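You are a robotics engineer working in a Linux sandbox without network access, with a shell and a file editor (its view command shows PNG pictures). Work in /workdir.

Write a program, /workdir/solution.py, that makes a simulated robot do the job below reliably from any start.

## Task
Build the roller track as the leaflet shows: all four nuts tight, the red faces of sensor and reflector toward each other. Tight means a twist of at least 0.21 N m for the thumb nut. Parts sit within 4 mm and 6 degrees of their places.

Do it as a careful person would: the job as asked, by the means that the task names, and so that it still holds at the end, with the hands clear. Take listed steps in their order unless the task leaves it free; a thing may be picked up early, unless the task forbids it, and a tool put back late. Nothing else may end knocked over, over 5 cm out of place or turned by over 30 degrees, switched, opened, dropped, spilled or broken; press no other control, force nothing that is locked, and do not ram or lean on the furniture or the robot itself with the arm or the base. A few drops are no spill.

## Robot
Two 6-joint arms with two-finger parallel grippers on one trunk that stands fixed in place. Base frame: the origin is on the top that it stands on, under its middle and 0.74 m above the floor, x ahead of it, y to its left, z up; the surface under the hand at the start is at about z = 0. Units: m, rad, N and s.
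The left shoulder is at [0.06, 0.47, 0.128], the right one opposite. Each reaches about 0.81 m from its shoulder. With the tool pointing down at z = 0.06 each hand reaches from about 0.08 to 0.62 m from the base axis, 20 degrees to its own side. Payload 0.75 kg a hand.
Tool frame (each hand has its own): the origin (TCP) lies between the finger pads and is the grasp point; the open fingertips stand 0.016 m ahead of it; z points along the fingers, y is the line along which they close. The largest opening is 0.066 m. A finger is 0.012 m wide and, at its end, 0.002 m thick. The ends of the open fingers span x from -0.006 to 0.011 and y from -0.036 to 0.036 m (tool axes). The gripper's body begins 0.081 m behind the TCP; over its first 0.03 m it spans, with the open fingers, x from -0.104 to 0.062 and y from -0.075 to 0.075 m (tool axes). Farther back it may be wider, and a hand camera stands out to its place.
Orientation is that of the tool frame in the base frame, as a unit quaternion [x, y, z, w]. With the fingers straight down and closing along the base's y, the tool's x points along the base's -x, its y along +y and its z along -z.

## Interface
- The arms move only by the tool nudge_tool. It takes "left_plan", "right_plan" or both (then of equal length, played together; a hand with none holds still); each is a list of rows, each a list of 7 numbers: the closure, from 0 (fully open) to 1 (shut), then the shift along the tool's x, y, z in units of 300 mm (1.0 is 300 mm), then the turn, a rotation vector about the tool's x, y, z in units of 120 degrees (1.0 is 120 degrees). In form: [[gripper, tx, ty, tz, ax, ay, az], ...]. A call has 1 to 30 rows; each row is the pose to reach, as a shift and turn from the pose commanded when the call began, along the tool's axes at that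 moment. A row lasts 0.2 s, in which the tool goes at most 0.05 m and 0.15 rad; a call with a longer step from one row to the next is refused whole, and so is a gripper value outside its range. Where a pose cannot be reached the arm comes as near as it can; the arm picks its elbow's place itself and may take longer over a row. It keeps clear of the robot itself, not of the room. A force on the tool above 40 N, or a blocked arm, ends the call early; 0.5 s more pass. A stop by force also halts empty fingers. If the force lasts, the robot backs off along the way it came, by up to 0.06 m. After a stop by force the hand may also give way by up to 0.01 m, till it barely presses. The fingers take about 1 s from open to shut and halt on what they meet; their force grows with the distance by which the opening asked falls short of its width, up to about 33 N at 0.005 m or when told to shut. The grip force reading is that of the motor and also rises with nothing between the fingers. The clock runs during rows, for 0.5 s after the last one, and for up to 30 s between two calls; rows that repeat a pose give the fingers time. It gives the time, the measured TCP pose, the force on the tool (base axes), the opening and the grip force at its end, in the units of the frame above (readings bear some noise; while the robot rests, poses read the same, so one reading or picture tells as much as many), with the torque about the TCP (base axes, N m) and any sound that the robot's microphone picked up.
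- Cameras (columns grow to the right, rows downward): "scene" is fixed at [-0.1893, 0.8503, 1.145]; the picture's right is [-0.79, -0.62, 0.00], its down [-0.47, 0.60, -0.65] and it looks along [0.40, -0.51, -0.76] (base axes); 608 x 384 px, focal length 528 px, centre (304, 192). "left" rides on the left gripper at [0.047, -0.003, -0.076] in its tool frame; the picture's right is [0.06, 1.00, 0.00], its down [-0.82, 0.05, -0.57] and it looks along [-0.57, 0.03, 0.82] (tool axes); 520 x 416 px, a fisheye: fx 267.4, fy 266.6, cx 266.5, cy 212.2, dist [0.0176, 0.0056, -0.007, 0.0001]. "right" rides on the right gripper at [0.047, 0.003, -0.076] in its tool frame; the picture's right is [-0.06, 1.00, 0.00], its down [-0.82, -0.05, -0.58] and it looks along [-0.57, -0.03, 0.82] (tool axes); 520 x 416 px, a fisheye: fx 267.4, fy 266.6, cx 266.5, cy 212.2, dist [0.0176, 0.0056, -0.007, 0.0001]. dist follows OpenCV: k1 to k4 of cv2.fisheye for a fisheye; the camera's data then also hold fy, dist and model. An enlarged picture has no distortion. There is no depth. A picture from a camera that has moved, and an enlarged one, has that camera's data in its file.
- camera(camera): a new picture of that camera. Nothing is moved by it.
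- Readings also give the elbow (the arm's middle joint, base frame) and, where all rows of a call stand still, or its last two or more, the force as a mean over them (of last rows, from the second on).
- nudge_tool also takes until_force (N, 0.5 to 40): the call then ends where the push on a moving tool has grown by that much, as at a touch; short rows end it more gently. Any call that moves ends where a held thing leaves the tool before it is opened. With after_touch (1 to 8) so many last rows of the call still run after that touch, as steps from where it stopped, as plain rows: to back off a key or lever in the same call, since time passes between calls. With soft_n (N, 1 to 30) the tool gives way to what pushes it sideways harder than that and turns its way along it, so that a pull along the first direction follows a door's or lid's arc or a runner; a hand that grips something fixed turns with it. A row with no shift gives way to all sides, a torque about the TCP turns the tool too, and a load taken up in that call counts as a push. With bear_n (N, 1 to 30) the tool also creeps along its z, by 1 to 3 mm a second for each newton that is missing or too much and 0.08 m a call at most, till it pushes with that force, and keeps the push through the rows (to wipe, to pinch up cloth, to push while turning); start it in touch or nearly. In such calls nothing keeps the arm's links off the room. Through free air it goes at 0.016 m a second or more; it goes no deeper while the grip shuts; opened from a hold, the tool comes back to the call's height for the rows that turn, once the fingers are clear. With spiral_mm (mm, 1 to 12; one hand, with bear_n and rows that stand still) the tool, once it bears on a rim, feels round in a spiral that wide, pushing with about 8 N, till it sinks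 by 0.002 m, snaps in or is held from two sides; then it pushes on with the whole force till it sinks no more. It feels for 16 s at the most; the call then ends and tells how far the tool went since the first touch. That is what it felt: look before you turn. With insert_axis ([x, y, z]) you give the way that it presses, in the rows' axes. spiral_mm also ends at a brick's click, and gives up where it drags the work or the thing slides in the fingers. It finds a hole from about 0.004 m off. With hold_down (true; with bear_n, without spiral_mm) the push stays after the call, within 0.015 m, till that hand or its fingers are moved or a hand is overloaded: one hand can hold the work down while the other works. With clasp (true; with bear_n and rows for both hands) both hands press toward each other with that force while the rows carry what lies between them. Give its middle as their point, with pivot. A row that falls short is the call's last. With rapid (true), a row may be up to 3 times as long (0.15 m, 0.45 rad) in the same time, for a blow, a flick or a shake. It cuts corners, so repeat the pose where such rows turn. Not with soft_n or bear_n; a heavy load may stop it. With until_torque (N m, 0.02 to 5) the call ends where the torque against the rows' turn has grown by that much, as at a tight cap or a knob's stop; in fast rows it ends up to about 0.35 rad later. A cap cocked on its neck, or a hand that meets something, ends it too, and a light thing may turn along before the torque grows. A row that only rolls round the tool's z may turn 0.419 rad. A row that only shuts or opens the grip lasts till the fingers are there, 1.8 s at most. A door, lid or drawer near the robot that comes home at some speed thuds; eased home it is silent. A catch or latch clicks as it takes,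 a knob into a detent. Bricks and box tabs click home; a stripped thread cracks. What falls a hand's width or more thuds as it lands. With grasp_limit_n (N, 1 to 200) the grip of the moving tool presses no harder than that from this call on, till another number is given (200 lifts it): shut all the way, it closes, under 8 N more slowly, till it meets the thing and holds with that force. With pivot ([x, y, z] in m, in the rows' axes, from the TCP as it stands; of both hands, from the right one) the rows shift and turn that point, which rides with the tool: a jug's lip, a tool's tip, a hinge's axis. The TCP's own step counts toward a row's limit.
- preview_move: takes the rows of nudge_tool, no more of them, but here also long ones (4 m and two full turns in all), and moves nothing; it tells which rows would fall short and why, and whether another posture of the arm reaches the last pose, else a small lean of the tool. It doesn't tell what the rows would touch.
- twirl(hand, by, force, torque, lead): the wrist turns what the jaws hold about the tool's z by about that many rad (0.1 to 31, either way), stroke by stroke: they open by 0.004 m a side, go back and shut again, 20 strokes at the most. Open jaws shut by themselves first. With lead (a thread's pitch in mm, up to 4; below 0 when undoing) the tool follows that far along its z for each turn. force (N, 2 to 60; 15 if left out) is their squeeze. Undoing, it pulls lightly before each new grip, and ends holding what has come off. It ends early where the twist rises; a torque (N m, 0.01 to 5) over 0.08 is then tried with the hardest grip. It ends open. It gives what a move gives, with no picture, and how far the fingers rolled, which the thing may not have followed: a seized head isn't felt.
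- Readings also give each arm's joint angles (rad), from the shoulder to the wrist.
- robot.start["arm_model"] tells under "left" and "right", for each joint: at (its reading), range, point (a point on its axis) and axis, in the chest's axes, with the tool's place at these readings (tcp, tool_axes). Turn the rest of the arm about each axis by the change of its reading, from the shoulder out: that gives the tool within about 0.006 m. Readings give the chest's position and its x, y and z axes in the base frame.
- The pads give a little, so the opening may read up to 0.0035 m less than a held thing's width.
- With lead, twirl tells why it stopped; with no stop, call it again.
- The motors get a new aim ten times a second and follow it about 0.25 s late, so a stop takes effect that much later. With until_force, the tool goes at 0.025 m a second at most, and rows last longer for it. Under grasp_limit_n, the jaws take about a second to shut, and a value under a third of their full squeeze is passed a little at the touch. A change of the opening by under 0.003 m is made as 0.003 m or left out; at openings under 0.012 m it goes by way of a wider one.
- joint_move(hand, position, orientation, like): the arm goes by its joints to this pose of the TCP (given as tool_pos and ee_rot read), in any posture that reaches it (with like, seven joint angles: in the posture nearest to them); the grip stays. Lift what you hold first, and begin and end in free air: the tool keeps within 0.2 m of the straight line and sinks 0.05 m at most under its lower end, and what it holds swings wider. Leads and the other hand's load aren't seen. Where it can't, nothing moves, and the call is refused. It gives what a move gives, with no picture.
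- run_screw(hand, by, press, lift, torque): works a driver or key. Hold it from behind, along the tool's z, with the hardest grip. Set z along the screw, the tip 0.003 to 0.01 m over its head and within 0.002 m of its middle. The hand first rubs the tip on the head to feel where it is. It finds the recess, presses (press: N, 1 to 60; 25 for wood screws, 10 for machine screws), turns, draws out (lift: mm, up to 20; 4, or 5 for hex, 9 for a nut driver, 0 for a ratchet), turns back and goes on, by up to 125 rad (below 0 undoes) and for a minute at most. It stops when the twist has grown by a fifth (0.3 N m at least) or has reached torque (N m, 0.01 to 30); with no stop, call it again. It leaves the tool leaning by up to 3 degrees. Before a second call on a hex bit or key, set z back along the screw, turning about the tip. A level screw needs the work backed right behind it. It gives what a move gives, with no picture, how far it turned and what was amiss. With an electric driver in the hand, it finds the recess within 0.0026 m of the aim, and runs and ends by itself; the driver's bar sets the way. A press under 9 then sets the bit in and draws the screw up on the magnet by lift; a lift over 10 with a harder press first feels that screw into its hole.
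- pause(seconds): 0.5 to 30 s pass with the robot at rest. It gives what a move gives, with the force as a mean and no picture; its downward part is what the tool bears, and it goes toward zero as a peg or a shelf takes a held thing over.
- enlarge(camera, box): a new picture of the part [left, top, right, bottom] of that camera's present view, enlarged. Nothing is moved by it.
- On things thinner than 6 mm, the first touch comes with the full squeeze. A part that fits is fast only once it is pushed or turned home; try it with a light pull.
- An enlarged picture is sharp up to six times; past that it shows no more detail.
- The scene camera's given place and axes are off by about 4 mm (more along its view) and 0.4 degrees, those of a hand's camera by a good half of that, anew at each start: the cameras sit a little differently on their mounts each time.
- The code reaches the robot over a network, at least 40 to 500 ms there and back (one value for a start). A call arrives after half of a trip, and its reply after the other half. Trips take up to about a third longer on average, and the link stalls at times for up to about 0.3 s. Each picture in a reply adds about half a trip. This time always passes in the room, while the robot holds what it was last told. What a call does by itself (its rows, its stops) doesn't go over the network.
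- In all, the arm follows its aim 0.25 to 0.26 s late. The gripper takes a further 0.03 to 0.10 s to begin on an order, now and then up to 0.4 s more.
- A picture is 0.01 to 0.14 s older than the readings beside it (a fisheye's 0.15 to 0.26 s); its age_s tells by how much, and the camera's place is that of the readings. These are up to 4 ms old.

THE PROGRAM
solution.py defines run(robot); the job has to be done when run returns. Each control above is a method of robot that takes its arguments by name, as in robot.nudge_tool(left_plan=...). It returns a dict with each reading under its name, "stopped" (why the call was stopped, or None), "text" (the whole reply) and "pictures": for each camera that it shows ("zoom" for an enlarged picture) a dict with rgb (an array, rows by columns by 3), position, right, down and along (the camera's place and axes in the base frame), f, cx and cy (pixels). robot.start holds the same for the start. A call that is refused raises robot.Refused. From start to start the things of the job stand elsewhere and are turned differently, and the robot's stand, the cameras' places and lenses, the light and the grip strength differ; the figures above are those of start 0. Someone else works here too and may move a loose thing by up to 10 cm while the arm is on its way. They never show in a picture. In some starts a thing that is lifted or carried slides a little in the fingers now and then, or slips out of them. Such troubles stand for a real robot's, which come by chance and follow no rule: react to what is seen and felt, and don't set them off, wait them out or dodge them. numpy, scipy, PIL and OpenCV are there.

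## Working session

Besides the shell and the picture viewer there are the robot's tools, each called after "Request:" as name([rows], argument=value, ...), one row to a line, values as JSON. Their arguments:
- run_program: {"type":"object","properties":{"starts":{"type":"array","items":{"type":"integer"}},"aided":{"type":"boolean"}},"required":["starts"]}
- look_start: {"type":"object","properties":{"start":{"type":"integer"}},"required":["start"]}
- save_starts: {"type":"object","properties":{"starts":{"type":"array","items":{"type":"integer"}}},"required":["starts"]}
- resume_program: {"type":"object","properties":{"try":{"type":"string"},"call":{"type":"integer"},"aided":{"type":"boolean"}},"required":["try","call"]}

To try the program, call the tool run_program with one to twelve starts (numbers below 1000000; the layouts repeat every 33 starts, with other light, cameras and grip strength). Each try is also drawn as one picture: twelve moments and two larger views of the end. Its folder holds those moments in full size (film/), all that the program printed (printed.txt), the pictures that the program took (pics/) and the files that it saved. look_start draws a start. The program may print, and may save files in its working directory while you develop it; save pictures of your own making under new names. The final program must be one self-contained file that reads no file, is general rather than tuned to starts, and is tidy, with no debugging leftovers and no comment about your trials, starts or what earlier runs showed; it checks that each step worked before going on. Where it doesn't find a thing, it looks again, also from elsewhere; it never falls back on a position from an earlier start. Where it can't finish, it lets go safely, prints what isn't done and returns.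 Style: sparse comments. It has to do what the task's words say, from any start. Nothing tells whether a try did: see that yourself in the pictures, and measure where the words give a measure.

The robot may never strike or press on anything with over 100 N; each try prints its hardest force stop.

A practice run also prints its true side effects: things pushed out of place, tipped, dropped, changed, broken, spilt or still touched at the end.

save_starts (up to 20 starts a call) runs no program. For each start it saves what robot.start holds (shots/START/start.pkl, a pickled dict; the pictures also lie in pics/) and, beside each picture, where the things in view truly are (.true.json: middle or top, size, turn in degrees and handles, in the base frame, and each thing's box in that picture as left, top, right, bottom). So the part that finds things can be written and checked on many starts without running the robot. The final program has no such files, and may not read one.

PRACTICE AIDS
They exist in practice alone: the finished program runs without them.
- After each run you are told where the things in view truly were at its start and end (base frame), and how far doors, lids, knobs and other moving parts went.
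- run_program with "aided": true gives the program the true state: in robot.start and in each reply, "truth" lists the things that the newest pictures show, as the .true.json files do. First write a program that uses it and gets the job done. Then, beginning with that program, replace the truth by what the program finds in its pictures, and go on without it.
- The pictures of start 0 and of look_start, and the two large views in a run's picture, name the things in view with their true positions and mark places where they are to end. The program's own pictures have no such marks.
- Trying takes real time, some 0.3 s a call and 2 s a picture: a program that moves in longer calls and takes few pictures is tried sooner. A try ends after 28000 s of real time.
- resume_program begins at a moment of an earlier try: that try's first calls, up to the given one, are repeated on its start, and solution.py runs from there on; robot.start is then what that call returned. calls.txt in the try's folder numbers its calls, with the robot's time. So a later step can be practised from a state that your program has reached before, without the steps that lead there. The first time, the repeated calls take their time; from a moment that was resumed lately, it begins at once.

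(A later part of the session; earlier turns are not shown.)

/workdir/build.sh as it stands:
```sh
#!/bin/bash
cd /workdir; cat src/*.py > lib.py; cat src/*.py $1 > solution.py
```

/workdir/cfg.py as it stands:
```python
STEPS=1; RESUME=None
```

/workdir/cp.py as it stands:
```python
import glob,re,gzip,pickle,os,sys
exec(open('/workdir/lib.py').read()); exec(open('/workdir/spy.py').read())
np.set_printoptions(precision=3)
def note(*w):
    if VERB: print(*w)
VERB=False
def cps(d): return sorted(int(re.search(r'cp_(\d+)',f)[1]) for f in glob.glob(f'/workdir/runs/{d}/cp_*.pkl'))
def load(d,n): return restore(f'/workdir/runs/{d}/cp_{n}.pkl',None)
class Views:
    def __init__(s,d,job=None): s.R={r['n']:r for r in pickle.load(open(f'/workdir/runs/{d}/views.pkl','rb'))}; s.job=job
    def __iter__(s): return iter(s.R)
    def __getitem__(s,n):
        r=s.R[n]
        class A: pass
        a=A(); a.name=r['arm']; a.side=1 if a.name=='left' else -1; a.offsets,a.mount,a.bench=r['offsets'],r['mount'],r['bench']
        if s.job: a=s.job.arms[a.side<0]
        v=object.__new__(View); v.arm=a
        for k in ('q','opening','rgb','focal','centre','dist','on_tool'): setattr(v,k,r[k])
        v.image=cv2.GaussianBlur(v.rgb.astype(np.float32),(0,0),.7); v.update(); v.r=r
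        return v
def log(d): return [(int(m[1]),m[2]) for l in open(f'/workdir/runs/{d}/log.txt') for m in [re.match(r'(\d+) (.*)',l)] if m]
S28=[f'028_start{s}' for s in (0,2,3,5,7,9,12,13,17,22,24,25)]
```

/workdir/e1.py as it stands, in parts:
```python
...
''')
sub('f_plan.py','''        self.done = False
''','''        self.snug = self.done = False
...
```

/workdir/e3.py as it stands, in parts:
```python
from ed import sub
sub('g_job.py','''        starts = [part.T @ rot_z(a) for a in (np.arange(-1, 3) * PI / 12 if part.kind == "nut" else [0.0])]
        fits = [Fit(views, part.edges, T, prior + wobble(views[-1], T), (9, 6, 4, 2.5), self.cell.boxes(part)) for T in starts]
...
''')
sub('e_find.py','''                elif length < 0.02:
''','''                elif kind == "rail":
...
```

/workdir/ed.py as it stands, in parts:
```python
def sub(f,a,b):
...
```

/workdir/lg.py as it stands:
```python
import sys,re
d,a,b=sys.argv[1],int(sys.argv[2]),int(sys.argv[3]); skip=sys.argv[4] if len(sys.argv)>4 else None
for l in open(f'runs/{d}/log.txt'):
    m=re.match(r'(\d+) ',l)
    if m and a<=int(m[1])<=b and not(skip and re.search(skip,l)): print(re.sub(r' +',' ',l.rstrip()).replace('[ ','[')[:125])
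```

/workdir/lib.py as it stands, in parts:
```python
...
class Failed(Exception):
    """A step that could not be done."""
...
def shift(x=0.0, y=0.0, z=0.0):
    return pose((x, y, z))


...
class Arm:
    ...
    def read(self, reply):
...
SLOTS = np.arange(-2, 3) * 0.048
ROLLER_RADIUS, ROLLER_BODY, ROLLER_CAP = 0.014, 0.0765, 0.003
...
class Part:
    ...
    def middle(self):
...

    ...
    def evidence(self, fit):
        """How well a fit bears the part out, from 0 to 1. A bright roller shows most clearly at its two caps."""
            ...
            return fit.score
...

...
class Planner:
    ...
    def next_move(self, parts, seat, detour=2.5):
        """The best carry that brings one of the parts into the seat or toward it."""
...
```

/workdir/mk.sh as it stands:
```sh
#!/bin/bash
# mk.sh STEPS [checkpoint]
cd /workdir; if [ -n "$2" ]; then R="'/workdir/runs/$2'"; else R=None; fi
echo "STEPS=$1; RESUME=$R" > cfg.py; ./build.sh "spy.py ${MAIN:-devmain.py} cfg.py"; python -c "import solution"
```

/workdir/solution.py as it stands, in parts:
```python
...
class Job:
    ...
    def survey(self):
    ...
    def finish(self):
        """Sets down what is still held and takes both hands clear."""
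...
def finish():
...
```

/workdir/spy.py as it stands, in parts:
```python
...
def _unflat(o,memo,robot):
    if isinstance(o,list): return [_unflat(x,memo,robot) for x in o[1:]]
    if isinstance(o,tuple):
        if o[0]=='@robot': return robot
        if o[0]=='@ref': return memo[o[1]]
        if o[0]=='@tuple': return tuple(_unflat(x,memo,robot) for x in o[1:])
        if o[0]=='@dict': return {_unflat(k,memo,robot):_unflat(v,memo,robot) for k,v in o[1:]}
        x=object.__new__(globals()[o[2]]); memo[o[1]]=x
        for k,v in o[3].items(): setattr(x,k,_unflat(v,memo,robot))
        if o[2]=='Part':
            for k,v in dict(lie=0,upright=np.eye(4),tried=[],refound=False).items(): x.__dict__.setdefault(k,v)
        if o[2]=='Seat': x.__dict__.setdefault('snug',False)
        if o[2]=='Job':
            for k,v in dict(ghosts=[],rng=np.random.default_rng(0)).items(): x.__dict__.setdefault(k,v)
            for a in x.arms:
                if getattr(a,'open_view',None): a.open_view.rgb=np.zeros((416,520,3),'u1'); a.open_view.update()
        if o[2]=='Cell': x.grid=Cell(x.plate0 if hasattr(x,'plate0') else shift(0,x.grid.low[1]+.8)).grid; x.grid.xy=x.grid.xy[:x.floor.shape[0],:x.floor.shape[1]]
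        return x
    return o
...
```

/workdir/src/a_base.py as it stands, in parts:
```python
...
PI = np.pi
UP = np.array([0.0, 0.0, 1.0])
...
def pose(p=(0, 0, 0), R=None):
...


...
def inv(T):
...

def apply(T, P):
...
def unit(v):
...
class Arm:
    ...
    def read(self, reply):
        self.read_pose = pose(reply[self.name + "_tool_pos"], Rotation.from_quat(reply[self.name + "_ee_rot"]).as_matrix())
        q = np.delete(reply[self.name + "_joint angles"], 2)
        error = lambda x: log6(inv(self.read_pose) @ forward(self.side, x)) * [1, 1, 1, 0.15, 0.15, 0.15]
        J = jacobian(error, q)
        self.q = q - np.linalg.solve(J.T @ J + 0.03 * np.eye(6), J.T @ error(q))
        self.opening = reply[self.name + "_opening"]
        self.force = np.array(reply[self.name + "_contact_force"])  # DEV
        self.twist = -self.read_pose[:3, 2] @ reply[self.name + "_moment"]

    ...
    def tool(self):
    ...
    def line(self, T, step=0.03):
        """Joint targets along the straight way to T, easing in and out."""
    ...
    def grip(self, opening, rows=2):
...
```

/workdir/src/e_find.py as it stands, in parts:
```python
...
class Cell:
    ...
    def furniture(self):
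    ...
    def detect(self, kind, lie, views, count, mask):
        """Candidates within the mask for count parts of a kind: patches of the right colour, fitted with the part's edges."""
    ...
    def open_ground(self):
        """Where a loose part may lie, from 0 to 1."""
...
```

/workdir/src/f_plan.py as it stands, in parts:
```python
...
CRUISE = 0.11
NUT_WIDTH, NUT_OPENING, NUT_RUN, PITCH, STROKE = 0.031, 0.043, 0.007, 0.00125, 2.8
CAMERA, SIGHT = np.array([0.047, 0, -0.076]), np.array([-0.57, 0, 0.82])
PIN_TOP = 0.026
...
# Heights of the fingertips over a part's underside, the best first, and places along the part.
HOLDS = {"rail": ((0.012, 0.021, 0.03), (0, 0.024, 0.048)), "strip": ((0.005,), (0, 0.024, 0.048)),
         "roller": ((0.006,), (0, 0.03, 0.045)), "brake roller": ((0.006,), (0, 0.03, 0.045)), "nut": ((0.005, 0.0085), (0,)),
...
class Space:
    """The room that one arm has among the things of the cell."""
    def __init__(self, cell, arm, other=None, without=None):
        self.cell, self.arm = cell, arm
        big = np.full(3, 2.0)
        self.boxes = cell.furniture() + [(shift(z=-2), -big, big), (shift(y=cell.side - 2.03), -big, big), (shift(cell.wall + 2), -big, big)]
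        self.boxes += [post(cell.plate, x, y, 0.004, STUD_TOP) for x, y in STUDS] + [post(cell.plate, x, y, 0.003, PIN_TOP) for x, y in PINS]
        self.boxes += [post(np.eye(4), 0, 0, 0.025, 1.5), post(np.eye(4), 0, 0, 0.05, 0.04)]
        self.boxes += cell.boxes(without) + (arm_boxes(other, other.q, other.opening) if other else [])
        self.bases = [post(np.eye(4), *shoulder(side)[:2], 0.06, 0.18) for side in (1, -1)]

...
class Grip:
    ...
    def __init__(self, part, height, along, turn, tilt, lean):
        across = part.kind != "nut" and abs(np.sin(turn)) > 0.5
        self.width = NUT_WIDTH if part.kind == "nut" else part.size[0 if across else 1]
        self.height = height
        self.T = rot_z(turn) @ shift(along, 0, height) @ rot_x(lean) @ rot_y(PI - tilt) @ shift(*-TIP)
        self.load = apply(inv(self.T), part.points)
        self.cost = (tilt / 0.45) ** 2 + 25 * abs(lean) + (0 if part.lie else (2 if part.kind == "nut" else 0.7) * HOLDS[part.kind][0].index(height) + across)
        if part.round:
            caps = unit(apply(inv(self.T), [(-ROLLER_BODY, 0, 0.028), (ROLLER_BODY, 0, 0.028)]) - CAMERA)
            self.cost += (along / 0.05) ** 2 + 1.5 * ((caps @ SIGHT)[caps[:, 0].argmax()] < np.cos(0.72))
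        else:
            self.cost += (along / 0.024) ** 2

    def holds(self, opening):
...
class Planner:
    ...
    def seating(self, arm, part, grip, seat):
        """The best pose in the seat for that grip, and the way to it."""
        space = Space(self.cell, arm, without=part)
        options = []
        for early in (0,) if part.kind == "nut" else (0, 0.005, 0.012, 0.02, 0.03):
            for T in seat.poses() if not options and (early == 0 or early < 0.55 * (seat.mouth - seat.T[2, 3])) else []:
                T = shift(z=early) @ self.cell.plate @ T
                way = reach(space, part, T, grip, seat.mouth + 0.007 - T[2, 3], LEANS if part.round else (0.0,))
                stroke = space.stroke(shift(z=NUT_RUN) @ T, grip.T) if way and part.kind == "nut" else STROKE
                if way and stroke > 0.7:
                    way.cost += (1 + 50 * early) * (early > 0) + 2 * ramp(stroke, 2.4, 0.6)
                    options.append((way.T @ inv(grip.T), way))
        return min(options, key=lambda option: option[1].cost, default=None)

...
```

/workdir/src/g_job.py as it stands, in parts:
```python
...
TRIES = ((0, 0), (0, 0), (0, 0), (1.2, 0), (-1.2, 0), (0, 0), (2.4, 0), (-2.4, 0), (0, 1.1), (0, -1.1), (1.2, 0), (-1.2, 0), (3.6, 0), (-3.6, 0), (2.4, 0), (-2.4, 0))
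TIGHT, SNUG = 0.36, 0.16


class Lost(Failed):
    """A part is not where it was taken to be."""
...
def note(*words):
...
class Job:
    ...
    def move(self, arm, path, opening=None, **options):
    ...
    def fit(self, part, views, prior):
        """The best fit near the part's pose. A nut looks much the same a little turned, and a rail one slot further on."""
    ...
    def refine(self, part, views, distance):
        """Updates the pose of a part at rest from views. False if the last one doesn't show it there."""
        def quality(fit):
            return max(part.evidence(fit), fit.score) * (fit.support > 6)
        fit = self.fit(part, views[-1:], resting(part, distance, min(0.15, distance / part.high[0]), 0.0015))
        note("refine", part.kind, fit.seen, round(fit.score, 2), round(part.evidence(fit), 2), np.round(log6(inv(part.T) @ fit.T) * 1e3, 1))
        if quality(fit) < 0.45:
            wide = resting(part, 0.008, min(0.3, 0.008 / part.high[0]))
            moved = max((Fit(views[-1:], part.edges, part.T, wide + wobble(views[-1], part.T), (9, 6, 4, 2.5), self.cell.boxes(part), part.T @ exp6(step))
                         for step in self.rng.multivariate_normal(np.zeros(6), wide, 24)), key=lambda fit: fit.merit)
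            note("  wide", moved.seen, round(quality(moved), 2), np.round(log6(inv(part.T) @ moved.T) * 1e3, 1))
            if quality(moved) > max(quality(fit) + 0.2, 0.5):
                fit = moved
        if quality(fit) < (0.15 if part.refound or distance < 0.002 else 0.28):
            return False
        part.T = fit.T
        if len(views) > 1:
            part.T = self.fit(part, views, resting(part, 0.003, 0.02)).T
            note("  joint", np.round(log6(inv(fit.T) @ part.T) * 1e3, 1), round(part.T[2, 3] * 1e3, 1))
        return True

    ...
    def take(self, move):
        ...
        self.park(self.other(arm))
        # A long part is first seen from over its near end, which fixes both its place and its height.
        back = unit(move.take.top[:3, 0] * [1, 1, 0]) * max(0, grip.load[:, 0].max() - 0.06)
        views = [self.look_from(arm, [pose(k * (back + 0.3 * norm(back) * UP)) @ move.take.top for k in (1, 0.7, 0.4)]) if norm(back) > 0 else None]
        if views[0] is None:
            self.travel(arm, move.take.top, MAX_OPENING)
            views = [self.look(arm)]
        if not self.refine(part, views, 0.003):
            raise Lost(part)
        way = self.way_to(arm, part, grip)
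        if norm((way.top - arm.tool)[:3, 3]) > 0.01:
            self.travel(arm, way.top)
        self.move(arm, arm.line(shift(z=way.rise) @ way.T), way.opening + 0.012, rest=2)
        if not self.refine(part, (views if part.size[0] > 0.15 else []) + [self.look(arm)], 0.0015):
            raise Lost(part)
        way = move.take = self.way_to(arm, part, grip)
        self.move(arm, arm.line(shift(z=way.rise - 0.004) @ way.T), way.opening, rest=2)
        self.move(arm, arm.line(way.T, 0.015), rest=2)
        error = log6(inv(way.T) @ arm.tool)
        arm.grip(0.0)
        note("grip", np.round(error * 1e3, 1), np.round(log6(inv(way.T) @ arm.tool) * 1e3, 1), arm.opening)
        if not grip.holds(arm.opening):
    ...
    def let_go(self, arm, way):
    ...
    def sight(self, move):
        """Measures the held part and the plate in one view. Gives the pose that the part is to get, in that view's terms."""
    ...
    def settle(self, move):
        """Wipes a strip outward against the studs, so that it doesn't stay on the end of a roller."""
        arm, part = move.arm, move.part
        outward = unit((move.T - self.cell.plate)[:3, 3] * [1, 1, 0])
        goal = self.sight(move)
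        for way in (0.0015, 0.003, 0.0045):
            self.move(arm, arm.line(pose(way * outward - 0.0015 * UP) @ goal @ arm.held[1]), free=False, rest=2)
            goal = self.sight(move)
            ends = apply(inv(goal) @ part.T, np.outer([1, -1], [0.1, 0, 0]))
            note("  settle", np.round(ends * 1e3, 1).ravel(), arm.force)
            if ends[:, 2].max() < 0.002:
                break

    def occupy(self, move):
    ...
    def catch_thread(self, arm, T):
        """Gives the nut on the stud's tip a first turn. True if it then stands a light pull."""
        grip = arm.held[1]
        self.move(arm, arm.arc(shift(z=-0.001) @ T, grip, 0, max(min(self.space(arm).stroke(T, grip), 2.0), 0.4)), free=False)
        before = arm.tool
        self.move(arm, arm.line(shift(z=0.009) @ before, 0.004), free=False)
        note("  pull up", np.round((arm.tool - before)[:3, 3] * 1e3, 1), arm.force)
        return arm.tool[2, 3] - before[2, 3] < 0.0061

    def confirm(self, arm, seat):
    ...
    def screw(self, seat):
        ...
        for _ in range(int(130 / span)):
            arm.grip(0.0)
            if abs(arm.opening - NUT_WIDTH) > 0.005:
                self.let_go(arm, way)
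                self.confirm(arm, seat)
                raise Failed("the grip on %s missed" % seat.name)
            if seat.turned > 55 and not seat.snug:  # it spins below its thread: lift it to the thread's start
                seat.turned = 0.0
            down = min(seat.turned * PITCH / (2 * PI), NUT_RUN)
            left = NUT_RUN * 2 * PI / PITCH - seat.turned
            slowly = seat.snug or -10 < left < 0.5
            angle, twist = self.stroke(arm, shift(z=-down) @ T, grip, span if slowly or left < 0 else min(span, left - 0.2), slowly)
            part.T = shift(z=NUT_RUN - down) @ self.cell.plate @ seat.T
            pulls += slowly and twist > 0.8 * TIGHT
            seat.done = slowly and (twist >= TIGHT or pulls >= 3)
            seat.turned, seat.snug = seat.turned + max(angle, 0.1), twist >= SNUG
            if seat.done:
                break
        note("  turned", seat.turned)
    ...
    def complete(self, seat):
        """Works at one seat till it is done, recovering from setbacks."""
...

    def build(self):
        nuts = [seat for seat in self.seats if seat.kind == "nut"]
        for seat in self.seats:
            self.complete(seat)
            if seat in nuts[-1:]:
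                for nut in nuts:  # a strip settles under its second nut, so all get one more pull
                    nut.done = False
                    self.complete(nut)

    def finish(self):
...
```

```bash
cd /workdir; cat > e4.py <<'EOF'
from ed import sub
sub('a_base.py','''"_contact_force"])  # DEV''','''"_contact_force"])''')
sub('g_job.py','''        return arm.tool[2, 3] - before[2, 3] < 0.0061
''','''        return arm.tool[2, 3] - before[2, 3] < 0.007 and arm.force[2] < -10.5
''')
sub('f_plan.py','''"strip": ((0.005,), (0, 0.024, 0.048)),''','''"strip": ((0.005,), (0, 0.024, 0.048, 0.072)),''')
sub('f_plan.py','''        self.height = height
''','''        self.height, self.along = height, along
''')
sub('f_plan.py','''            self.cost += (along / 0.024) ** 2
''','''            self.cost += (along / (0.035 if part.kind == "strip" else 0.024)) ** 2
''')
sub('f_plan.py','''        space = Space(self.cell, arm, without=part)
        options = []
''','''        if part.kind == "strip" and np.abs(SLOTS - grip.along).min() < ROLLER_RADIUS:  # a finger would drag a roller along
            return None
        space = Space(self.cell, arm, without=part)
        options = []
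''')
sub('g_job.py','''        """Wipes a strip outward against the studs, so that it doesn't stay on the end of a roller."""
        arm, part = move.arm, move.part
        outward = unit((move.T - self.cell.plate)[:3, 3] * [1, 1, 0])
        goal = self.sight(move)
        for way in (0.0015, 0.003, 0.0045):
            self.move(arm, arm.line(pose(way * outward - 0.0015 * UP) @ goal @ arm.held[1]), free=False, rest=2)
            goal = self.sight(move)
            ends = apply(inv(goal) @ part.T, np.outer([1, -1], [0.1, 0, 0]))
            note("  settle", np.round(ends * 1e3, 1).ravel(), arm.force)
            if ends[:, 2].max() < 0.002:
                break
''','''        """Presses a strip home. If it hangs on the end of a roller, it is lifted and brought down along the studs' inner sides."""
        arm, part = move.arm, move.part
        outward = unit((move.T - self.cell.plate)[:3, 3] * [1, 1, 0])
        goal = self.sight(move)
        for way in (0.001, 0.003, 0.005, 0.007):
            for z in (0.009, -0.0015) if way > 0.001 else (-0.0015,):
                self.move(arm, arm.line(pose(way * outward + z * UP) @ goal @ arm.held[1], 0.004), free=False, rest=2)
            goal = self.sight(move)
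            ends = apply(inv(goal) @ part.T, np.outer([1, -1], [0.1, 0, 0]))
            note("  settle", np.round(ends * 1e3, 1).ravel(), arm.force)
            if ends[:, 2].max() < 0.002:
                break
''')
sub('g_job.py','''    def build(self):
        nuts = [seat for seat in self.seats if seat.kind == "nut"]
        for seat in self.seats:
            self.complete(seat)
            if seat in nuts[-1:]:
                for nut in nuts:  # a strip settles under its second nut, so all get one more pull
                    nut.done = False
                    self.complete(nut)
''','''    def retighten(self, nuts):
        """A strip settles under its second nut, so all nuts are pulled again till they are fully down and stay tight."""
        for _ in range(4):
            before = [nut.turned for nut in nuts]
            for nut in nuts:
                nut.done = False
                self.complete(nut)
            if all(NUT_TURN - 1 < nut.turned < turned + 1.5 for nut, turned in zip(nuts, before)):
                break

    def build(self):
        nuts = [seat for seat in self.seats if seat.kind == "nut"]
        for seat in self.seats:
            self.complete(seat)
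            if seat in nuts[-1:]:
                self.retighten(nuts)
''')
sub('g_job.py','''            down = min(seat.turned * PITCH / (2 * PI), NUT_RUN)
            left = NUT_RUN * 2 * PI / PITCH - seat.turned
''','''            down, left = NUT_RUN * min(seat.turned / NUT_TURN, 1), NUT_TURN - seat.turned
''')
sub('f_plan.py','''NUT_WIDTH, NUT_OPENING, NUT_RUN, PITCH, STROKE = 0.031, 0.043, 0.007, 0.00125, 2.8
''','''NUT_WIDTH, NUT_OPENING, STROKE = 0.031, 0.043, 2.8
NUT_RUN, NUT_TURN = 0.007, 35.2  # how far a nut sinks and turns from the start of the thread to the strip
''')
EOF
python e4.py; sed -i "s/if o\[2\]=='Seat':/if o[2]=='Grip': x.__dict__.setdefault('along',0)\n        if o[2]=='Seat':/" spy.py; ./mk.sh 1; grep -n PITCH src/*; python lg.py 033_start19 415 550 "in hand\|plate\|above" | cut -c1-170
```

```text
415 in hand strip 97 0.84 [0.3 0.2 1.6 -1.5 -51.3 -2.9]
415 plate 81 0.8 [-0.9 -0.3 -0.7]
417 in hand strip 98 0.84 [0.4 0.3 1.7 -1.8 -52.9 -2.9]
417 plate 80 0.8 [-0.7 -0.1 -0.5]
417 settle [100.6 0.2 -1. -99.4 0.4 -1.4] [-13.2 -12.1 -1.3]
421 confirm strip 126 0.92 0.92 False [-0.7 -0.2 -0.2 -0.1 0.4 1.4]
421 == left strip -> near strip 2.1 tilt 8
424 refine strip 172 0.98 0.98 [-0.3 0.3 -0.8 0. -0.4 0.1]
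427 refine strip 114 0.0 0.0 [0. 0. 0. 0. -0. -0.]
427 wide 117 0.0 [-5.8 -1.4 0.4 -0. 0.2 9.1]
427 FAILED the strip is not where it should be
435 candidates strip 0:0.95(0.569,0.408) 1:0.92(0.570,0.408)
439 candidates strip 1:0.87(0.568,0.409) 0:0.86(0.568,0.408)
439 found strip 1 [0.568 0.409 0.004] 0.87
439 FAILED the strip can't be got at
443 candidates strip 0:0.98(0.568,0.408) 1:0.96(0.572,0.409)
447 candidates strip 0:0.96(0.568,0.408) 1:0.89(0.572,0.409)
447 found strip 0 [0.568 0.408 0.005] 0.96
447 == left strip -> near strip 3.4 tilt 0
449 refine strip 166 1.0 1.0 [0.1 0.1 -0.4 0. 0.1 -0.6]
452 refine strip 128 1.0 1.0 [0.2 0.3 -0.4 0. -0.2 0.4]
452 joint [-0.1 -0.1 0. 0. -0.3 0.3] -3.6
452 FAILED the strip can't be gripped as planned
456 FAILED the strip can't be got at
460 candidates strip 0:0.98(0.568,0.408) 1:0.82(0.565,0.408)
464 candidates strip 1:0.95(0.565,0.407) 0:0.87(0.568,0.408)
464 found strip 1 [0.565 0.407 0.009] 0.95
464 == stand up left strip 1 [0.022 -0. 0.021] [-0.03 0. 0.02] [0.18 0. ]
466 refine strip 144 0.88 0.88 [0.1 0.3 1.3 -0. 0.3 1.2]
469 refine strip 119 0.91 0.91 [-0. -0.1 4.1 -0.1 0.4 -3.1]
469 joint [-0. 0.1 1.5 -0. 0.2 0.1] 6.8
472 grip [-0.3 0.1 -0.7 -0.4 2.2 5.9] [-0.2 0.4 0.3 -0.1 2.4 7.5] 0.0171
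475 in hand strip 105 0.88 [0. -0.3 -0.8 1.2 -1.7 5.3]
477 in hand strip 105 0.83 [0. -1. -0.3 4. -3.3 4.5]
479 offered 103 0.01 [-0.3 -0.1 0.2 0.2 3.1 -0.8]
481 offered 98 0.01 [-0. -0.3 0. 0.5 0.2 4. ]
487 in hand strip 85 0.43 [0.3 -1.5 0.8 5.2 -36.5 -12.4]
489 in hand strip 94 0.82 SLID [-16.8 0.2 -9.7 -2.6 -23.3 1. ]
491 in hand strip 96 0.82 [-0.1 -0.1 -0.7 -0.3 6.8 1.2]
495 == right strip -> near strip 0.0 tilt 0
498 refine strip 166 0.49 0.49 [-0.3 -0.7 -0.3 -0.1 0.1 -9.2]
501 refine strip 112 0.46 0.46 [-0.1 0.8 -0.5 0.1 0.2 0.8]
501 joint [0.1 -1.3 -3.2 -0. 0.3 0.3] -4.0
501 FAILED the strip can't be gripped as planned
505 FAILED the strip can't be got at
510 candidates strip 1:0.96(0.179,0.017) 0:0.60(0.180,0.017)
514 candidates strip 1:0.87(0.179,0.019) 0:0.57(0.179,0.017)
514 found strip 1 [0.179 0.019 0.009] 0.87
514 == stand up left strip 1 [-0.022 0. 0.021] [0.03 0. 0.02] [0.18 0. ]
516 refine strip 144 1.0 1.0 [0.1 -0.3 0.3 -0. -0.5 -0.8]
519 refine strip 118 0.99 0.99 [0.6 -0.1 -0.3 -0. -0.9 -0.3]
519 joint [-0.3 0. 0. -0. -1.3 -0.1] -0.2
522 grip [-0.7 0.5 -1.8 0.9 -1.4 -3. ] [-0.6 0.7 -1.3 0.2 -0.2 -2.7] 0.0151
525 in hand strip 101 0.9 [0.1 -0.1 0.9 0.1 -8.5 -4. ]
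527 in hand strip 99 0.98 [0.1 -1. 1.3 4. -14.3 -5. ]
530 offered 103 0.98 [0.8 -1. 1. 1.4 -8.9 9.8]
532 offered 96 0.97 [0.2 0.1 -0.6 -0.1 -1.3 -2. ]
539 in hand strip 87 0.86 [0.4 -1.7 -0.1 7.4 -17.7 -6.3]
541 in hand strip 88 0.94 SLID [4.2 -0.4 3.1 4.4 12.9 -6.3]
543 in hand strip 88 0.94 [-0.1 0. -0.7 0.1 -3. 1.2]
547 == right strip -> near strip 0.0 tilt 0
549 refine strip 166 1.0 1.0 [-0.4 -1.4 0.1 -0.1 -0.4 -0. ]
```

```bash
cd /workdir; grep -h "candidates \(strip\|rail\|end stop\|sensor\|reflector\).* [12]:" runs/03[0-3]*/log.txt | cut -c1-130; python lg.py 033_start21 385 410 "in hand\|plate\|above" | cut -c1-170;  python lg.py 033_start16 317 345 "in hand\|plate\|above" | cut -c1-170; python lg.py 033_start23 76 100 | cut -c1-170;  python lg.py 033_start26 743 770 | cut -c1-170
```

```text
78   candidates sensor 1:0.90(0.133,0.173) 2:0.32(0.126,0.176) 0:0.29(0.145,0.189) 2:0.25(0.140,0.178) 0:0.22(0.116,0.199) 2:0.22(
82   candidates sensor 1:0.89(0.133,0.173) 0:0.55(0.132,0.177) 2:0.44(0.129,0.175) 2:0.29(0.153,0.197) 2:0.25(0.144,0.172) 2:0.22(
137   candidates end stop 0:0.84(0.164,0.229) 1:0.19(0.175,0.231) 1:0.17(0.213,0.225) 1:0.12(0.135,0.242) 1:0.11(0.471,0.538) 1:0.
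142   candidates end stop 0:0.91(0.164,0.230) 1:0.09(0.168,0.224) 1:0.08(0.205,0.211) 1:0.07(0.126,0.262) 1:0.04(0.152,0.288)
161   candidates strip 1:0.82(0.585,0.341) 0:0.56(0.586,0.342)
165   candidates strip 1:0.91(0.583,0.347) 0:0.73(0.584,0.346)
219   candidates reflector 2:0.73(0.264,0.323) 2:0.73(0.264,0.323) 1:0.58(0.318,0.133) 0:0.52(0.264,0.343) 0:0.50(0.445,0.458) 2:0
223   candidates reflector 2:0.54(0.261,0.323) 2:0.54(0.261,0.323) 1:0.43(0.262,0.316) 1:0.43(0.262,0.316) 0:0.37(0.264,0.341) 0:0
227   candidates reflector 0:0.26(0.444,0.494) 2:0.23(0.441,0.477) 1:0.22(0.426,0.479) 2:0.21(0.400,0.475) 0:0.18(0.438,0.450) 2:0
231   candidates reflector 2:0.34(0.434,0.692) 0:0.33(0.438,0.729) 2:0.31(0.437,0.720) 0:0.29(0.441,0.708) 2:0.23(0.439,0.639) 2:0
235   candidates reflector 2:0.66(0.265,0.323) 2:0.66(0.265,0.323) 0:0.50(0.443,0.459) 2:0.49(0.439,0.457) 0:0.47(0.254,0.638) 0:0
239   candidates reflector 0:0.30(0.259,0.620) 2:0.25(0.255,0.635) 2:0.24(0.255,0.662) 0:0.22(0.252,0.676) 2:0.21(0.248,0.680) 2:0
243   candidates reflector 0:0.25(0.254,0.628) 2:0.24(0.284,0.616) 2:0.22(0.257,0.627) 1:0.21(0.260,0.629) 0:0.20(0.247,0.528) 0:0
259   candidates reflector 2:0.65(0.265,0.323) 2:0.65(0.265,0.323) 2:0.53(0.255,0.648) 0:0.47(0.254,0.638) 0:0.40(0.256,0.461) 0:0
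263   candidates reflector 0:0.41(0.260,0.451) 0:0.35(0.252,0.470) 2:0.32(0.281,0.471) 2:0.31(0.268,0.449) 1:0.30(0.285,0.473) 0:0
280   candidates reflector 2:0.65(0.265,0.323) 2:0.65(0.265,0.323) 0:0.45(0.435,0.455) 0:0.42(0.447,-0.188) 1:0.40(0.382,-0.319) 2
284   candidates reflector 2:0.25(0.459,-0.197) 0:0.23(0.440,-0.231) 1:0.20(0.454,-0.227) 0:0.20(0.435,-0.183) 2:0.19(0.449,-0.215
304   candidates rail 0:0.80(0.350,0.372) 1:0.32(0.446,0.643) 1:0.26(0.375,0.189) 1:0.25(0.375,0.189) 1:0.24(0.525,-0.019) 1:0.22(
308   candidates rail 0:0.70(0.350,0.373) 1:0.21(0.264,0.351) 1:0.20(0.207,0.399) 1:0.20(0.269,0.351) 1:0.18(0.338,0.374) 1:0.16(0
308   candidates reflector 0:0.58(0.250,0.457) 0:0.54(0.268,0.312) 2:0.49(0.261,0.313) 2:0.45(0.263,0.318) 0:0.42(0.265,0.333) 2:0
312   candidates reflector 0:0.34(0.255,0.454) 2:0.30(0.252,0.489) 2:0.27(0.281,0.449) 2:0.27(0.284,0.460) 0:0.25(0.251,0.499) 0:0
316   candidates reflector 2:0.59(0.264,0.313) 2:0.52(0.264,0.307) 2:0.38(0.265,0.354) 1:0.37(0.269,0.317) 1:0.37(0.269,0.317) 2:0
379   candidates sensor 2:0.77(0.191,0.072) 1:0.44(0.194,0.072) 0:0.19(0.184,0.052) 0:0.18(0.178,0.091) 0:0.17(0.162,0.053) 0:0.15
383   candidates sensor 2:0.83(0.191,0.072) 1:0.30(0.192,0.072) 0:0.26(0.206,0.066) 0:0.20(0.168,0.090) 0:0.19(0.189,0.069) 0:0.16
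422   candidates reflector 2:0.80(0.141,0.298) 2:0.78(0.390,0.214) 1:0.78(0.399,0.226) 0:0.77(0.175,-0.087) 2:0.74(0.161,0.276) 2:
427   candidates reflector 0:0.33(0.339,0.224) 0:0.24(0.363,0.221) 0:0.15(0.411,0.215) 2:0.14(0.457,0.188) 2:0.12(0.462,0.187) 1:0
432   candidates reflector 0:0.67(0.175,-0.087) 1:0.34(0.164,-0.082) 1:0.33(0.164,-0.082) 2:0.29(0.170,-0.080) 2:0.24(0.153,-0.089
77   candidates sensor 1:0.89(0.133,-0.203) 2:0.49(0.127,-0.202) 2:0.43(0.136,-0.202) 0:0.34(0.124,-0.196) 2:0.24(0.154,-0.181) 2:
81   candidates sensor 1:0.85(0.133,-0.203) 0:0.34(0.133,-0.230) 2:0.33(0.138,-0.203) 2:0.31(0.123,-0.202) 0:0.30(0.115,-0.217) 2:
135   candidates end stop 1:0.99(0.162,0.237) 0:0.40(0.152,0.260) 0:0.34(0.176,0.239) 0:0.09(0.184,0.220) 0:0.09(0.120,0.233) 0:0.
139   candidates end stop 1:0.99(0.163,0.236) 0:0.13(0.164,0.233) 0:0.09(0.156,0.249) 0:0.09(0.181,0.222)
202   candidates strip 0:0.97(0.615,0.288) 1:0.92(0.614,0.288)
206   candidates strip 0:0.96(0.615,0.289) 1:0.92(0.613,0.288)
224   candidates reflector 2:0.90(0.163,0.204) 1:0.72(0.222,0.073) 1:0.70(0.222,0.073) 1:0.61(0.251,0.005) 0:0.59(0.147,0.215) 1:0
228   candidates reflector 2:0.75(0.164,0.205) 0:0.36(0.146,0.215) 0:0.31(0.182,0.194) 0:0.27(0.187,0.201) 0:0.26(0.167,0.213) 1:0
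302   candidates sensor 2:0.49(0.179,0.207) 1:0.33(0.182,0.206) 0:0.24(0.202,0.218) 0:0.21(0.176,0.220) 1:0.17(0.163,0.184) 2:0.16
306   candidates sensor 2:0.70(0.180,0.208) 0:0.50(0.162,0.211) 0:0.43(0.191,0.209) 1:0.31(0.180,0.207) 0:0.21(0.210,0.199) 2:0.17
333   candidates reflector 1:0.79(0.222,0.293) 0:0.48(0.264,0.546) 0:0.48(0.196,0.287) 0:0.45(0.035,-0.016) 2:0.40(0.022,0.020) 0:
337   candidates reflector 1:0.74(0.222,0.293) 2:0.30(0.220,0.289) 2:0.30(0.220,0.289) 0:0.30(0.244,0.294) 0:0.27(0.194,0.287) 0:0
1079   candidates reflector 0:0.71(0.179,0.009) 1:0.69(0.334,0.170) 2:0.69(0.324,0.164) 1:0.47(0.515,-0.033) 2:0.34(0.192,0.016) 2
1083   candidates reflector 0:0.93(0.178,0.010) 1:0.28(0.204,0.009) 1:0.28(0.204,0.009) 2:0.24(0.184,0.004) 1:0.22(0.183,0.007) 1:
1093   candidates reflector 0:0.84(0.176,0.011) 2:0.73(0.424,-0.216) 1:0.65(0.402,-0.207) 1:0.53(0.333,0.164) 2:0.42(0.317,0.109) 
1098   candidates reflector 0:0.60(0.178,0.009) 2:0.18(0.190,0.023) 2:0.18(0.193,0.021) 1:0.16(0.185,0.004) 2:0.16(0.182,0.002) 1:
1107   candidates reflector 0:0.81(0.178,0.009) 2:0.79(0.316,0.152) 2:0.74(0.358,0.152) 1:0.57(0.321,0.168) 2:0.48(0.272,0.231) 2:
1111   candidates reflector 0:0.70(0.179,0.009) 2:0.21(0.176,0.029) 2:0.20(0.197,0.003) 1:0.17(0.167,0.029) 2:0.17(0.187,0.018) 2:
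1121   candidates reflector 0:0.63(0.177,0.010) 1:0.60(0.392,-0.199) 2:0.52(0.374,-0.187) 2:0.45(0.363,-0.179) 2:0.42(0.419,-0.185
1127   candidates reflector 0:0.75(0.178,0.009) 2:0.22(0.176,0.030) 2:0.22(0.176,0.030) 2:0.20(0.201,0.010) 2:0.18(0.190,0.005) 2:
1048   candidates sensor 0:0.69(0.174,0.010) 2:0.26(0.184,0.012) 2:0.18(0.171,-0.015) 1:0.16(0.177,-0.014) 2:0.14(0.152,-0.010) 1:
1052   candidates sensor 0:0.91(0.174,0.011) 2:0.27(0.174,0.011) 1:0.19(0.178,0.008) 2:0.16(0.168,-0.014) 2:0.15(0.190,0.021) 2:0.
1028   candidates reflector 2:0.70(0.451,0.113) 0:0.68(0.135,0.003) 1:0.55(0.312,-0.270) 1:0.53(0.546,0.183) 2:0.43(0.528,0.181) 1
1032   candidates reflector 2:0.34(0.401,0.099) 0:0.26(0.459,0.050) 0:0.22(0.460,0.056) 0:0.22(0.459,0.086) 2:0.19(0.455,0.139) 2:
1037   candidates reflector 0:0.63(0.134,0.002) 2:0.22(0.140,0.006) 2:0.20(0.141,0.012) 2:0.20(0.158,0.004) 2:0.20(0.156,0.022) 1:
973   candidates end stop 0:0.93(0.480,0.278) 1:0.09(0.481,0.272) 1:0.07(0.526,0.313) 1:0.05(0.477,0.235) 1:0.04(0.491,0.318)
977   candidates end stop 0:0.93(0.480,0.278) 1:0.07(0.479,0.278) 1:0.05(0.466,0.308) 1:0.04(0.468,0.233) 1:0.04(0.499,0.326) 1:0.
982   candidates sensor 0:0.67(0.174,-0.009) 2:0.24(0.174,-0.007) 1:0.21(0.183,-0.007) 2:0.15(0.189,-0.022) 1:0.15(0.183,0.014) 2:
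988   candidates sensor 0:0.88(0.175,-0.009) 2:0.30(0.171,-0.011) 1:0.25(0.166,-0.005) 2:0.19(0.183,-0.024) 2:0.17(0.167,-0.028) 2
360   candidates strip 0:0.90(0.233,0.081) 1:0.90(0.232,0.082)
365   candidates strip 0:0.94(0.232,0.079) 1:0.81(0.233,0.079)
329   candidates strip 0:0.89(0.173,-0.025) 1:0.86(0.173,-0.024)
334   candidates strip 0:0.89(0.173,-0.024) 1:0.83(0.173,-0.026)
1107   candidates end stop 0:0.83(0.177,-0.012) 1:0.15(0.203,0.009) 1:0.12(0.177,-0.007) 1:0.12(0.153,-0.051) 1:0.12(0.185,-0.067)
1112   candidates end stop 0:0.87(0.177,-0.012) 1:0.11(0.155,0.022) 1:0.10(0.187,0.007) 1:0.08(0.155,-0.023) 1:0.07(0.160,-0.056) 
331   candidates strip 1:0.97(0.226,0.213) 0:0.72(0.227,0.212)
335   candidates strip 0:0.92(0.227,0.212) 1:0.81(0.228,0.212)
435   candidates strip 0:0.95(0.569,0.408) 1:0.92(0.570,0.408)
439   candidates strip 1:0.87(0.568,0.409) 0:0.86(0.568,0.408)
443   candidates strip 0:0.98(0.568,0.408) 1:0.96(0.572,0.409)
447   candidates strip 0:0.96(0.568,0.408) 1:0.89(0.572,0.409)
460   candidates strip 0:0.98(0.568,0.408) 1:0.82(0.565,0.408)
464   candidates strip 1:0.95(0.565,0.407) 0:0.87(0.568,0.408)
510   candidates strip 1:0.96(0.179,0.017) 0:0.60(0.180,0.017)
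514   candidates strip 1:0.87(0.179,0.019) 0:0.57(0.179,0.017)
386 confirm strip 116 0.93 0.93 False [0.3 0.5 0.9 0.1 -0.4 -1. ]
386 == left strip -> [0.177 0.003] 4.9 tilt 0
389 refine strip 172 0.99 0.99 [-0.6 -0.6 -0.1 0.5 -0.6 -3.3]
392 refine strip 120 0.96 0.96 [1.6 0.4 -1. 1. -1.2 1.6]
392 joint [-1. -0.2 0.5 1.2 -1.2 0.1] -2.1
392 FAILED the strip can't be gripped as planned
396 == left strip -> [0.177 0.003] 6.2 tilt 4
398 refine strip 166 0.99 0.99 [-1.1 -0.4 0.6 -0. -0. -0.4]
401 refine strip 119 0.99 0.99 [0.5 0.1 0.3 0.1 -0.5 -0.2]
401 joint [-0.5 -0.1 0.3 0.7 0.1 0.4] -0.9
404 grip [-0.5 -0.2 -0.2 1.7 -5.2 -1.7] [-0.2 -0.4 0.7 1.1 -2.2 -1. ] 0.017
407 in hand strip 103 0.97 [0.2 -0.9 0.8 -6.6 -16.9 -5.4]
409 in hand strip 101 0.98 [0.1 -0.7 0.7 -8.8 -18.7 -5.4]
317 confirm roller 76 0.76 0.76 False [0. 0. -0.8 0. 1.1 -0.8]
317 == left strip -> far strip 2.2 tilt 25
320 refine strip 166 1.0 1.0 [1. -0.1 -0.6 -0. -0.2 2.4]
323 refine strip 108 0.0 0.0 [0. 0. 0. 0. 0. 0.]
323 wide 108 0.0 [0. -4.5 0. -0. -0. -7.4]
323 FAILED the strip is not where it should be
331 candidates strip 1:0.97(0.226,0.213) 0:0.72(0.227,0.212)
335 candidates strip 0:0.92(0.227,0.212) 1:0.81(0.228,0.212)
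335 found strip 0 [0.227 0.212 0.007] 0.92
335 == left strip -> far strip 2.3 tilt 25
337 refine strip 166 1.0 1.0 [-0.3 0.2 -0.2 0. 0.2 2.8]
340 refine strip 110 1.0 1.0 [-1. -0.7 -1.2 -0.1 0.6 1.1]
340 joint [0.7 0.3 0.8 -0. -0. 2. ] 0.2
343 grip [-0.7 -0.8 -1.3 -0.1 -0.8 -4.2] [-0.9 -0.9 -1.1 2.9 -1. -2.8] 0.0172
78 == right nut -> [0.177 -0.008] 2.4 tilt 16
80 refine nut 53 0.98 0.98 [0.3 -0.6 1.6 -0.1 -0.1 -1.4]
82 refine nut 54 0.0 0.0 [0. 0. 0. -0. 0. 0.]
82 wide 54 0.0 [0. 0. 0. -0. 0. -0.]
82 FAILED the nut is not where it should be
90 candidates nut 0:0.94(0.495,-0.151)
94 candidates nut 0:0.84(0.495,-0.151)
94 found nut 0 [0.495 -0.151 0.009] 0.84
94 == right roller -> [0.177 0.013] 0.8 tilt 0
96 refine roller 62 0.63 0.71 [0.9 0.4 -1.3 0. 8.2 -9.9]
99 refine roller 89 0.55 0.67 [-0.2 0.7 -0. 0.2 -2.2 3. ]
99 joint [0. -0.1 -0.1 0. 0.6 1.3] 9.2
743 == right nut -> nut 4 0.6 tilt 0
747 refine nut 58 0.55 0.55 [-0.7 -0.9 0.6 0. -0. -59.9]
749 refine nut 59 0.14 0.14 [0.1 -0.3 0. -0.1 -0. 41.6]
749 wide 56 0.17 [-3.8 2.3 -0. 0. 0. 198.1]
749 FAILED the nut is not where it should be
757 candidates nut 0:0.84(0.427,-0.193)
761 candidates nut 0:0.62(0.426,-0.193)
761 found nut 0 [0.426 -0.193 0.009] 0.62
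761 == right nut -> nut 4 0.7 tilt 0
764 refine nut 57 0.58 0.58 [-0.7 -1.1 0.7 -0. -0. -70.3]
766 refine nut 59 0.15 0.15 [0.4 0.1 0.1 0. -0.1 26.9]
766 wide 58 0.16 [0.5 -0.1 0. -0. -0. 44.6]
769 grip [0.6 0.4 -0.5 -4. 5.2 -6.7] [0.6 0.5 -0.1 -3.8 5.7 -6.7] 0.0307
```

```bash
cd /workdir; cat > t92.py <<'EOF'
import glob,re,sys,collections
O=collections.defaultdict(list)
for d in sum([glob.glob(f'runs/{r}_start*') for r in sys.argv[1:]],[]):
    k=None
    for l in open(d+'/log.txt'):
        if ' == ' in l: w=l.split(); k=w[3] if w[2]!='stand' else 'lie '+w[5]
        if ' grip [' in l: O[k].append(round(float(l.split()[-1])*1e3,1))
for k in ('strip','lie strip','rail','lie rail'): print(k,sorted(collections.Counter(O[k]).items()))
EOF
python t92.py 028 031 032 033; timeout 100 python vw2.py 033_start26 747 749 766
```

```text
strip [(17.0, 24), (17.1, 21), (17.2, 14), (17.3, 12)]
lie strip [(15.1, 1), (15.3, 1), (17.1, 1), (17.8, 1), (21.1, 1)]
rail [(17.6, 24), (17.7, 29), (17.8, 20), (17.9, 8), (18.0, 2)]
lie rail []
```

View /workdir/v/a.png

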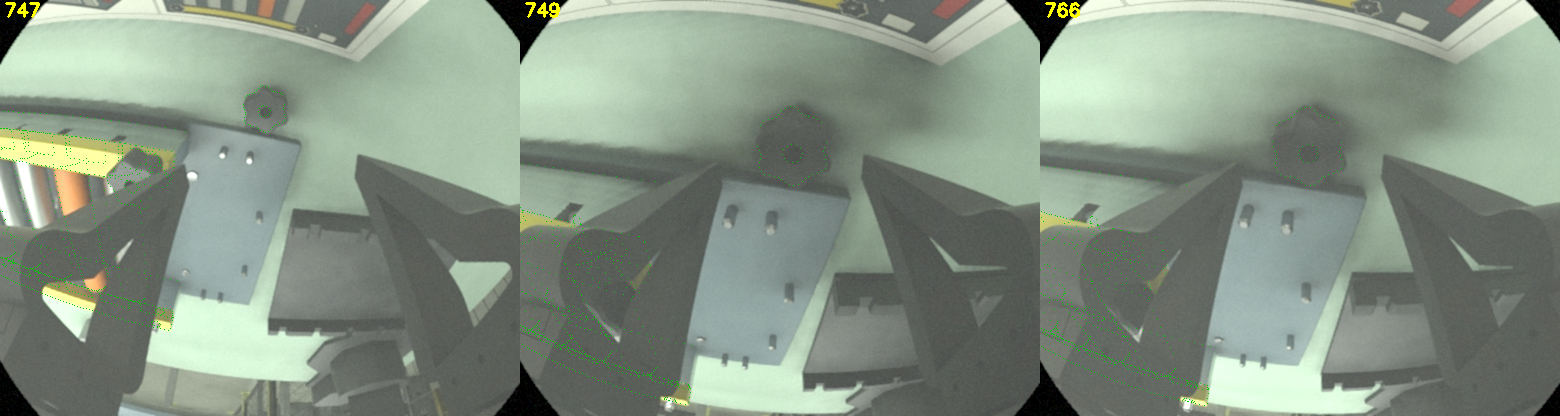

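```bash
cd /workdir; cat > e5.py <<'EOF'
from ed import sub
sub('g_job.py','''        if quality(fit) < (0.15 if part.refound or distance < 0.002 else 0.28):
            return False
        part.T = fit.T
''','''        if quality(fit) < 0.28:  # close by, the hand's shadow may leave little to see
            return quality(fit) > 0.28 - 0.13 * (distance < 0.002) - 0.1 * part.refound
        part.T = fit.T
''')
sub('g_job.py','''        def quality(fit):
            return max(part.evidence(fit), fit.score) * (fit.support > 6)
''','''        def quality(fit):
            return max(part.evidence(fit), fit.score) * min(fit.support / 8, 1)
''')
sub('g_job.py','''            raise Lost(part)
        self.taken, move.origin''','''            raise Lost(part)
        if part.kind == "strip" and abs(arm.opening - STRIP_GRIPS[1 - part.lie]) < 0.0005:
            self.let_go(arm, way)
            self.cell.parts[self.cell.parts.index(part)] = Part(part.kind, part.T, 1 - part.lie)
            raise Failed("the strip lies on another side than it seemed")
        self.taken, move.origin''')
sub('g_job.py','''TIGHT, SNUG = 0.36, 0.16
''','''TIGHT, SNUG = 0.36, 0.16
STRIP_GRIPS = 0.0171, 0.0152  # the opening on an upright and on a toppled strip
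''')
sub('e_find.py','''** 0.7
''','''** 0.7
                    part.belief *= 0.92 if lie and kind == "strip" else 1
''')
sub('f_plan.py','''        self.boxes = cell.furniture() + [(shift(z=-2), -big, big),''','''        ground = np.clip(without.T[2, 3], -0.006, 0) if without else 0  # far from the plate, the part tells the bench's level best
        self.boxes = cell.furniture() + [(shift(z=ground - 2), -big, big),''')
EOF
python e5.py; ./mk.sh 1; grep -n "boxes = \[box for box in boxes if" src/f_plan.py; cat > t93.py <<'EOF'
exec(open('cp.py').read())
import time
d='033_start20'; job=load(d,59); V=Views(d,job); views=[V[n] for n in V if n<=55]
cell=job.cell; rails=[p for p in cell.parts if p.kind=='rail']; cell.parts=[p for p in cell.parts if p.kind!='rail']
t=time.time(); F=cell.detect('rail',0,views,2,cell.open_ground()); print(time.time()-t,[(round(p.belief,2),p.middle.round(3)) for p in sorted(F,key=lambda p:-p.belief)[:4]])
EOF
timeout 300 python t93.py; cat t26.py | head -40
```

```text
311:        boxes = [box for box in boxes if apply(box[0], box[2])[2] > 0.001]
3.4080817699432373 [(np.float64(0.79), array([0.273, 0.335, 0.017])), (np.float64(0.72), array([0.369, 0.235, 0.016]))]
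from off import *
import sys
class A(Arm):
    def __init__(s,n,o): s.name=n; s.side=1 if n=='left' else -1; s.offsets,s.mount=o; s.q=s.solve(hover(.25,.42*s.side,.27))
def cell_of(s):
    c,o=pickle.load(open(f'v/cell{s}.pkl','rb')); c.side=c.plate[1,3]-.64
    c.parts=[Part(p.kind,p.T) for p in c.parts]
    c.find_clutter()
    return c,[A('left',o[0]),A('right',o[1])]
def desc(m): 
    t=np.degrees(np.arccos(-m.grip.T[2,2])); return '%s%s%.1f%s'%(m.arm.name[0].upper(),'' if m.seat else '>',m.cost,'t%d'%round(t) if t>1 else '')+('e%d'%round(1e3*(m.T[2,3]-m.seat.T[2,3])) if m.seat and m.T[2,3]-m.seat.T[2,3]>.001 else '')
if __name__=='__main__':
  for s in map(int,sys.argv[1:]):
    c,arms=cell_of(s); P=Planner(c,arms); out=[]; t=time.time(); S=seats()
    for p in c.parts:
        if (distances(apply(p.T,p.points),[(c.plate,PLATE_LOW,PLATE_HIGH+[0,0,.1])])<0).any():
            m=P.aside(p,[x for x in S if x.kind==p.kind][0])
            if m: p.T=m.T
            out.append('clear '+p.kind[:3]+':'+(desc(m) if m else 'NONE'))
    for seat in S:
        o=seat.kind[:3]+':'
        for k in range(3):
            m=P.next_move([p for p in c.parts if p.kind==seat.kind and not p.fitted],seat)
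            if not m: o+='NONE'; break
            o+=desc(m); m.part.T=m.T
            if m.seat: m.part.fitted=True; break
        out.append(o)
    print(s,'%.0fs'%(time.time()-t),' '.join(out),flush=True)
```

```bash
cd /workdir; cat > t94.py <<'EOF'
exec(open('cp.py').read())
import time
for d in sorted(glob.glob('runs/03[23]_start*')):
    d=d[5:]; L=log(d); ns=[n for n,t in L if t.startswith('==') and ' strip ->' in t and any(m<=n and 'roller 5' in u for m,u in L)]
    if not ns: continue
    job=load(d,max(n for n in cps(d) if n<=ns[0])); t=time.time(); out=[]
    for seat in job.seats:
        if seat.kind=='strip':
            for k in range(3):
                P=Planner(job.cell,job.arms,job.seats)
                m=P.next_move([p for p in job.cell.parts if p.kind=='strip' and not p.fitted],seat)
                if not m: out.append('NONE'); break
                out.append('%s%s%.1f a%d t%d'%(m.arm.name[0],'' if m.seat else '>',m.cost,m.grip.along*1e3,np.degrees(np.arccos(-m.grip.T[2,2]))+.5)); m.part.T=m.T
                if m.seat: m.part.fitted=True; seat.part=m.part; break
    print(d,'%.0fs'%(time.time()-t),' | '.join(out),flush=True)
EOF
timeout 560 python t94.py
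```

```text
032_start0 1s l0.9 a24 t16 | l0.5 a-24 t0
032_start1 5s l2.9 a24 t35 | l0.8 a24 t8
032_start12 2s l1.2 a24 t8 | l0.5 a-24 t0
032_start13 2s l0.9 a24 t8 | l2.0 a24 t16
032_start17 1s l0.6 a24 t8 | l0.5 a-24 t0
032_start2 1s l0.6 a24 t8 | l0.5 a24 t0
032_start24 1s l1.0 a24 t16 | l0.5 a-24 t0
032_start3 7s l2.7 a24 t35 | l0.7 a24 t8
032_start4 1s l1.0 a-24 t16 | l0.5 a-24 t0
032_start5 26s l>3.0 a0 t0 | r0.5 a-24 t0 | l>3.0 a0 t0 | r0.5 a-24 t0
032_start8 1s l0.9 a24 t8 | l0.5 a-24 t0
032_start9 20s r4.3 a24 t4 | l>3.8 a0 t0 | r0.5 a-24 t0
033_start10 1s l1.5 a24 t16 | l0.5 a-24 t0
033_start11 8s l3.5 a24 t25 | l0.7 a24 t8
033_start14 1s l2.0 a24 t16 | l0.5 a-24 t0
033_start15 1s l0.9 a24 t8 | l0.5 a-24 t0
033_start16 1s l1.6 a24 t25 | l0.7 a-24 t8
033_start18 1s l1.0 a24 t16 | l0.5 a-24 t0
033_start19 8s l>3.8 a0 t8 | r1.2 a-24 t8 | l0.8 a-24 t8
033_start21 21s l>3.0 a0 t0 | r0.5 a-24 t0 | l>4.2 a0 t0 | r0.5 a-24 t0
033_start23 16s l>3.8 a0 t0 | r1.1 a-24 t8 | l0.8 a24 t8
033_start26 1s l1.1 a24 t8 | l0.5 a-24 t0
033_start27 2s l2.0 a24 t16 | l0.5 a-24 t0
```

```bash
cd /workdir; cat > src/h_main.py <<'EOF'


def run(robot):
    job = Job(robot)
    try:
        job.survey()
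        job.build()
    except Exception as failure:
        print("Stopping:", failure)
    job.finish()
    undone = [seat.name for seat in job.seats if not seat.done]
    print("Not done: " + ", ".join(undone) if undone else "The roller track is built.")
EOF
./mk.sh 1; cp solution.py sol_034.py
```

```text
(no output)
```

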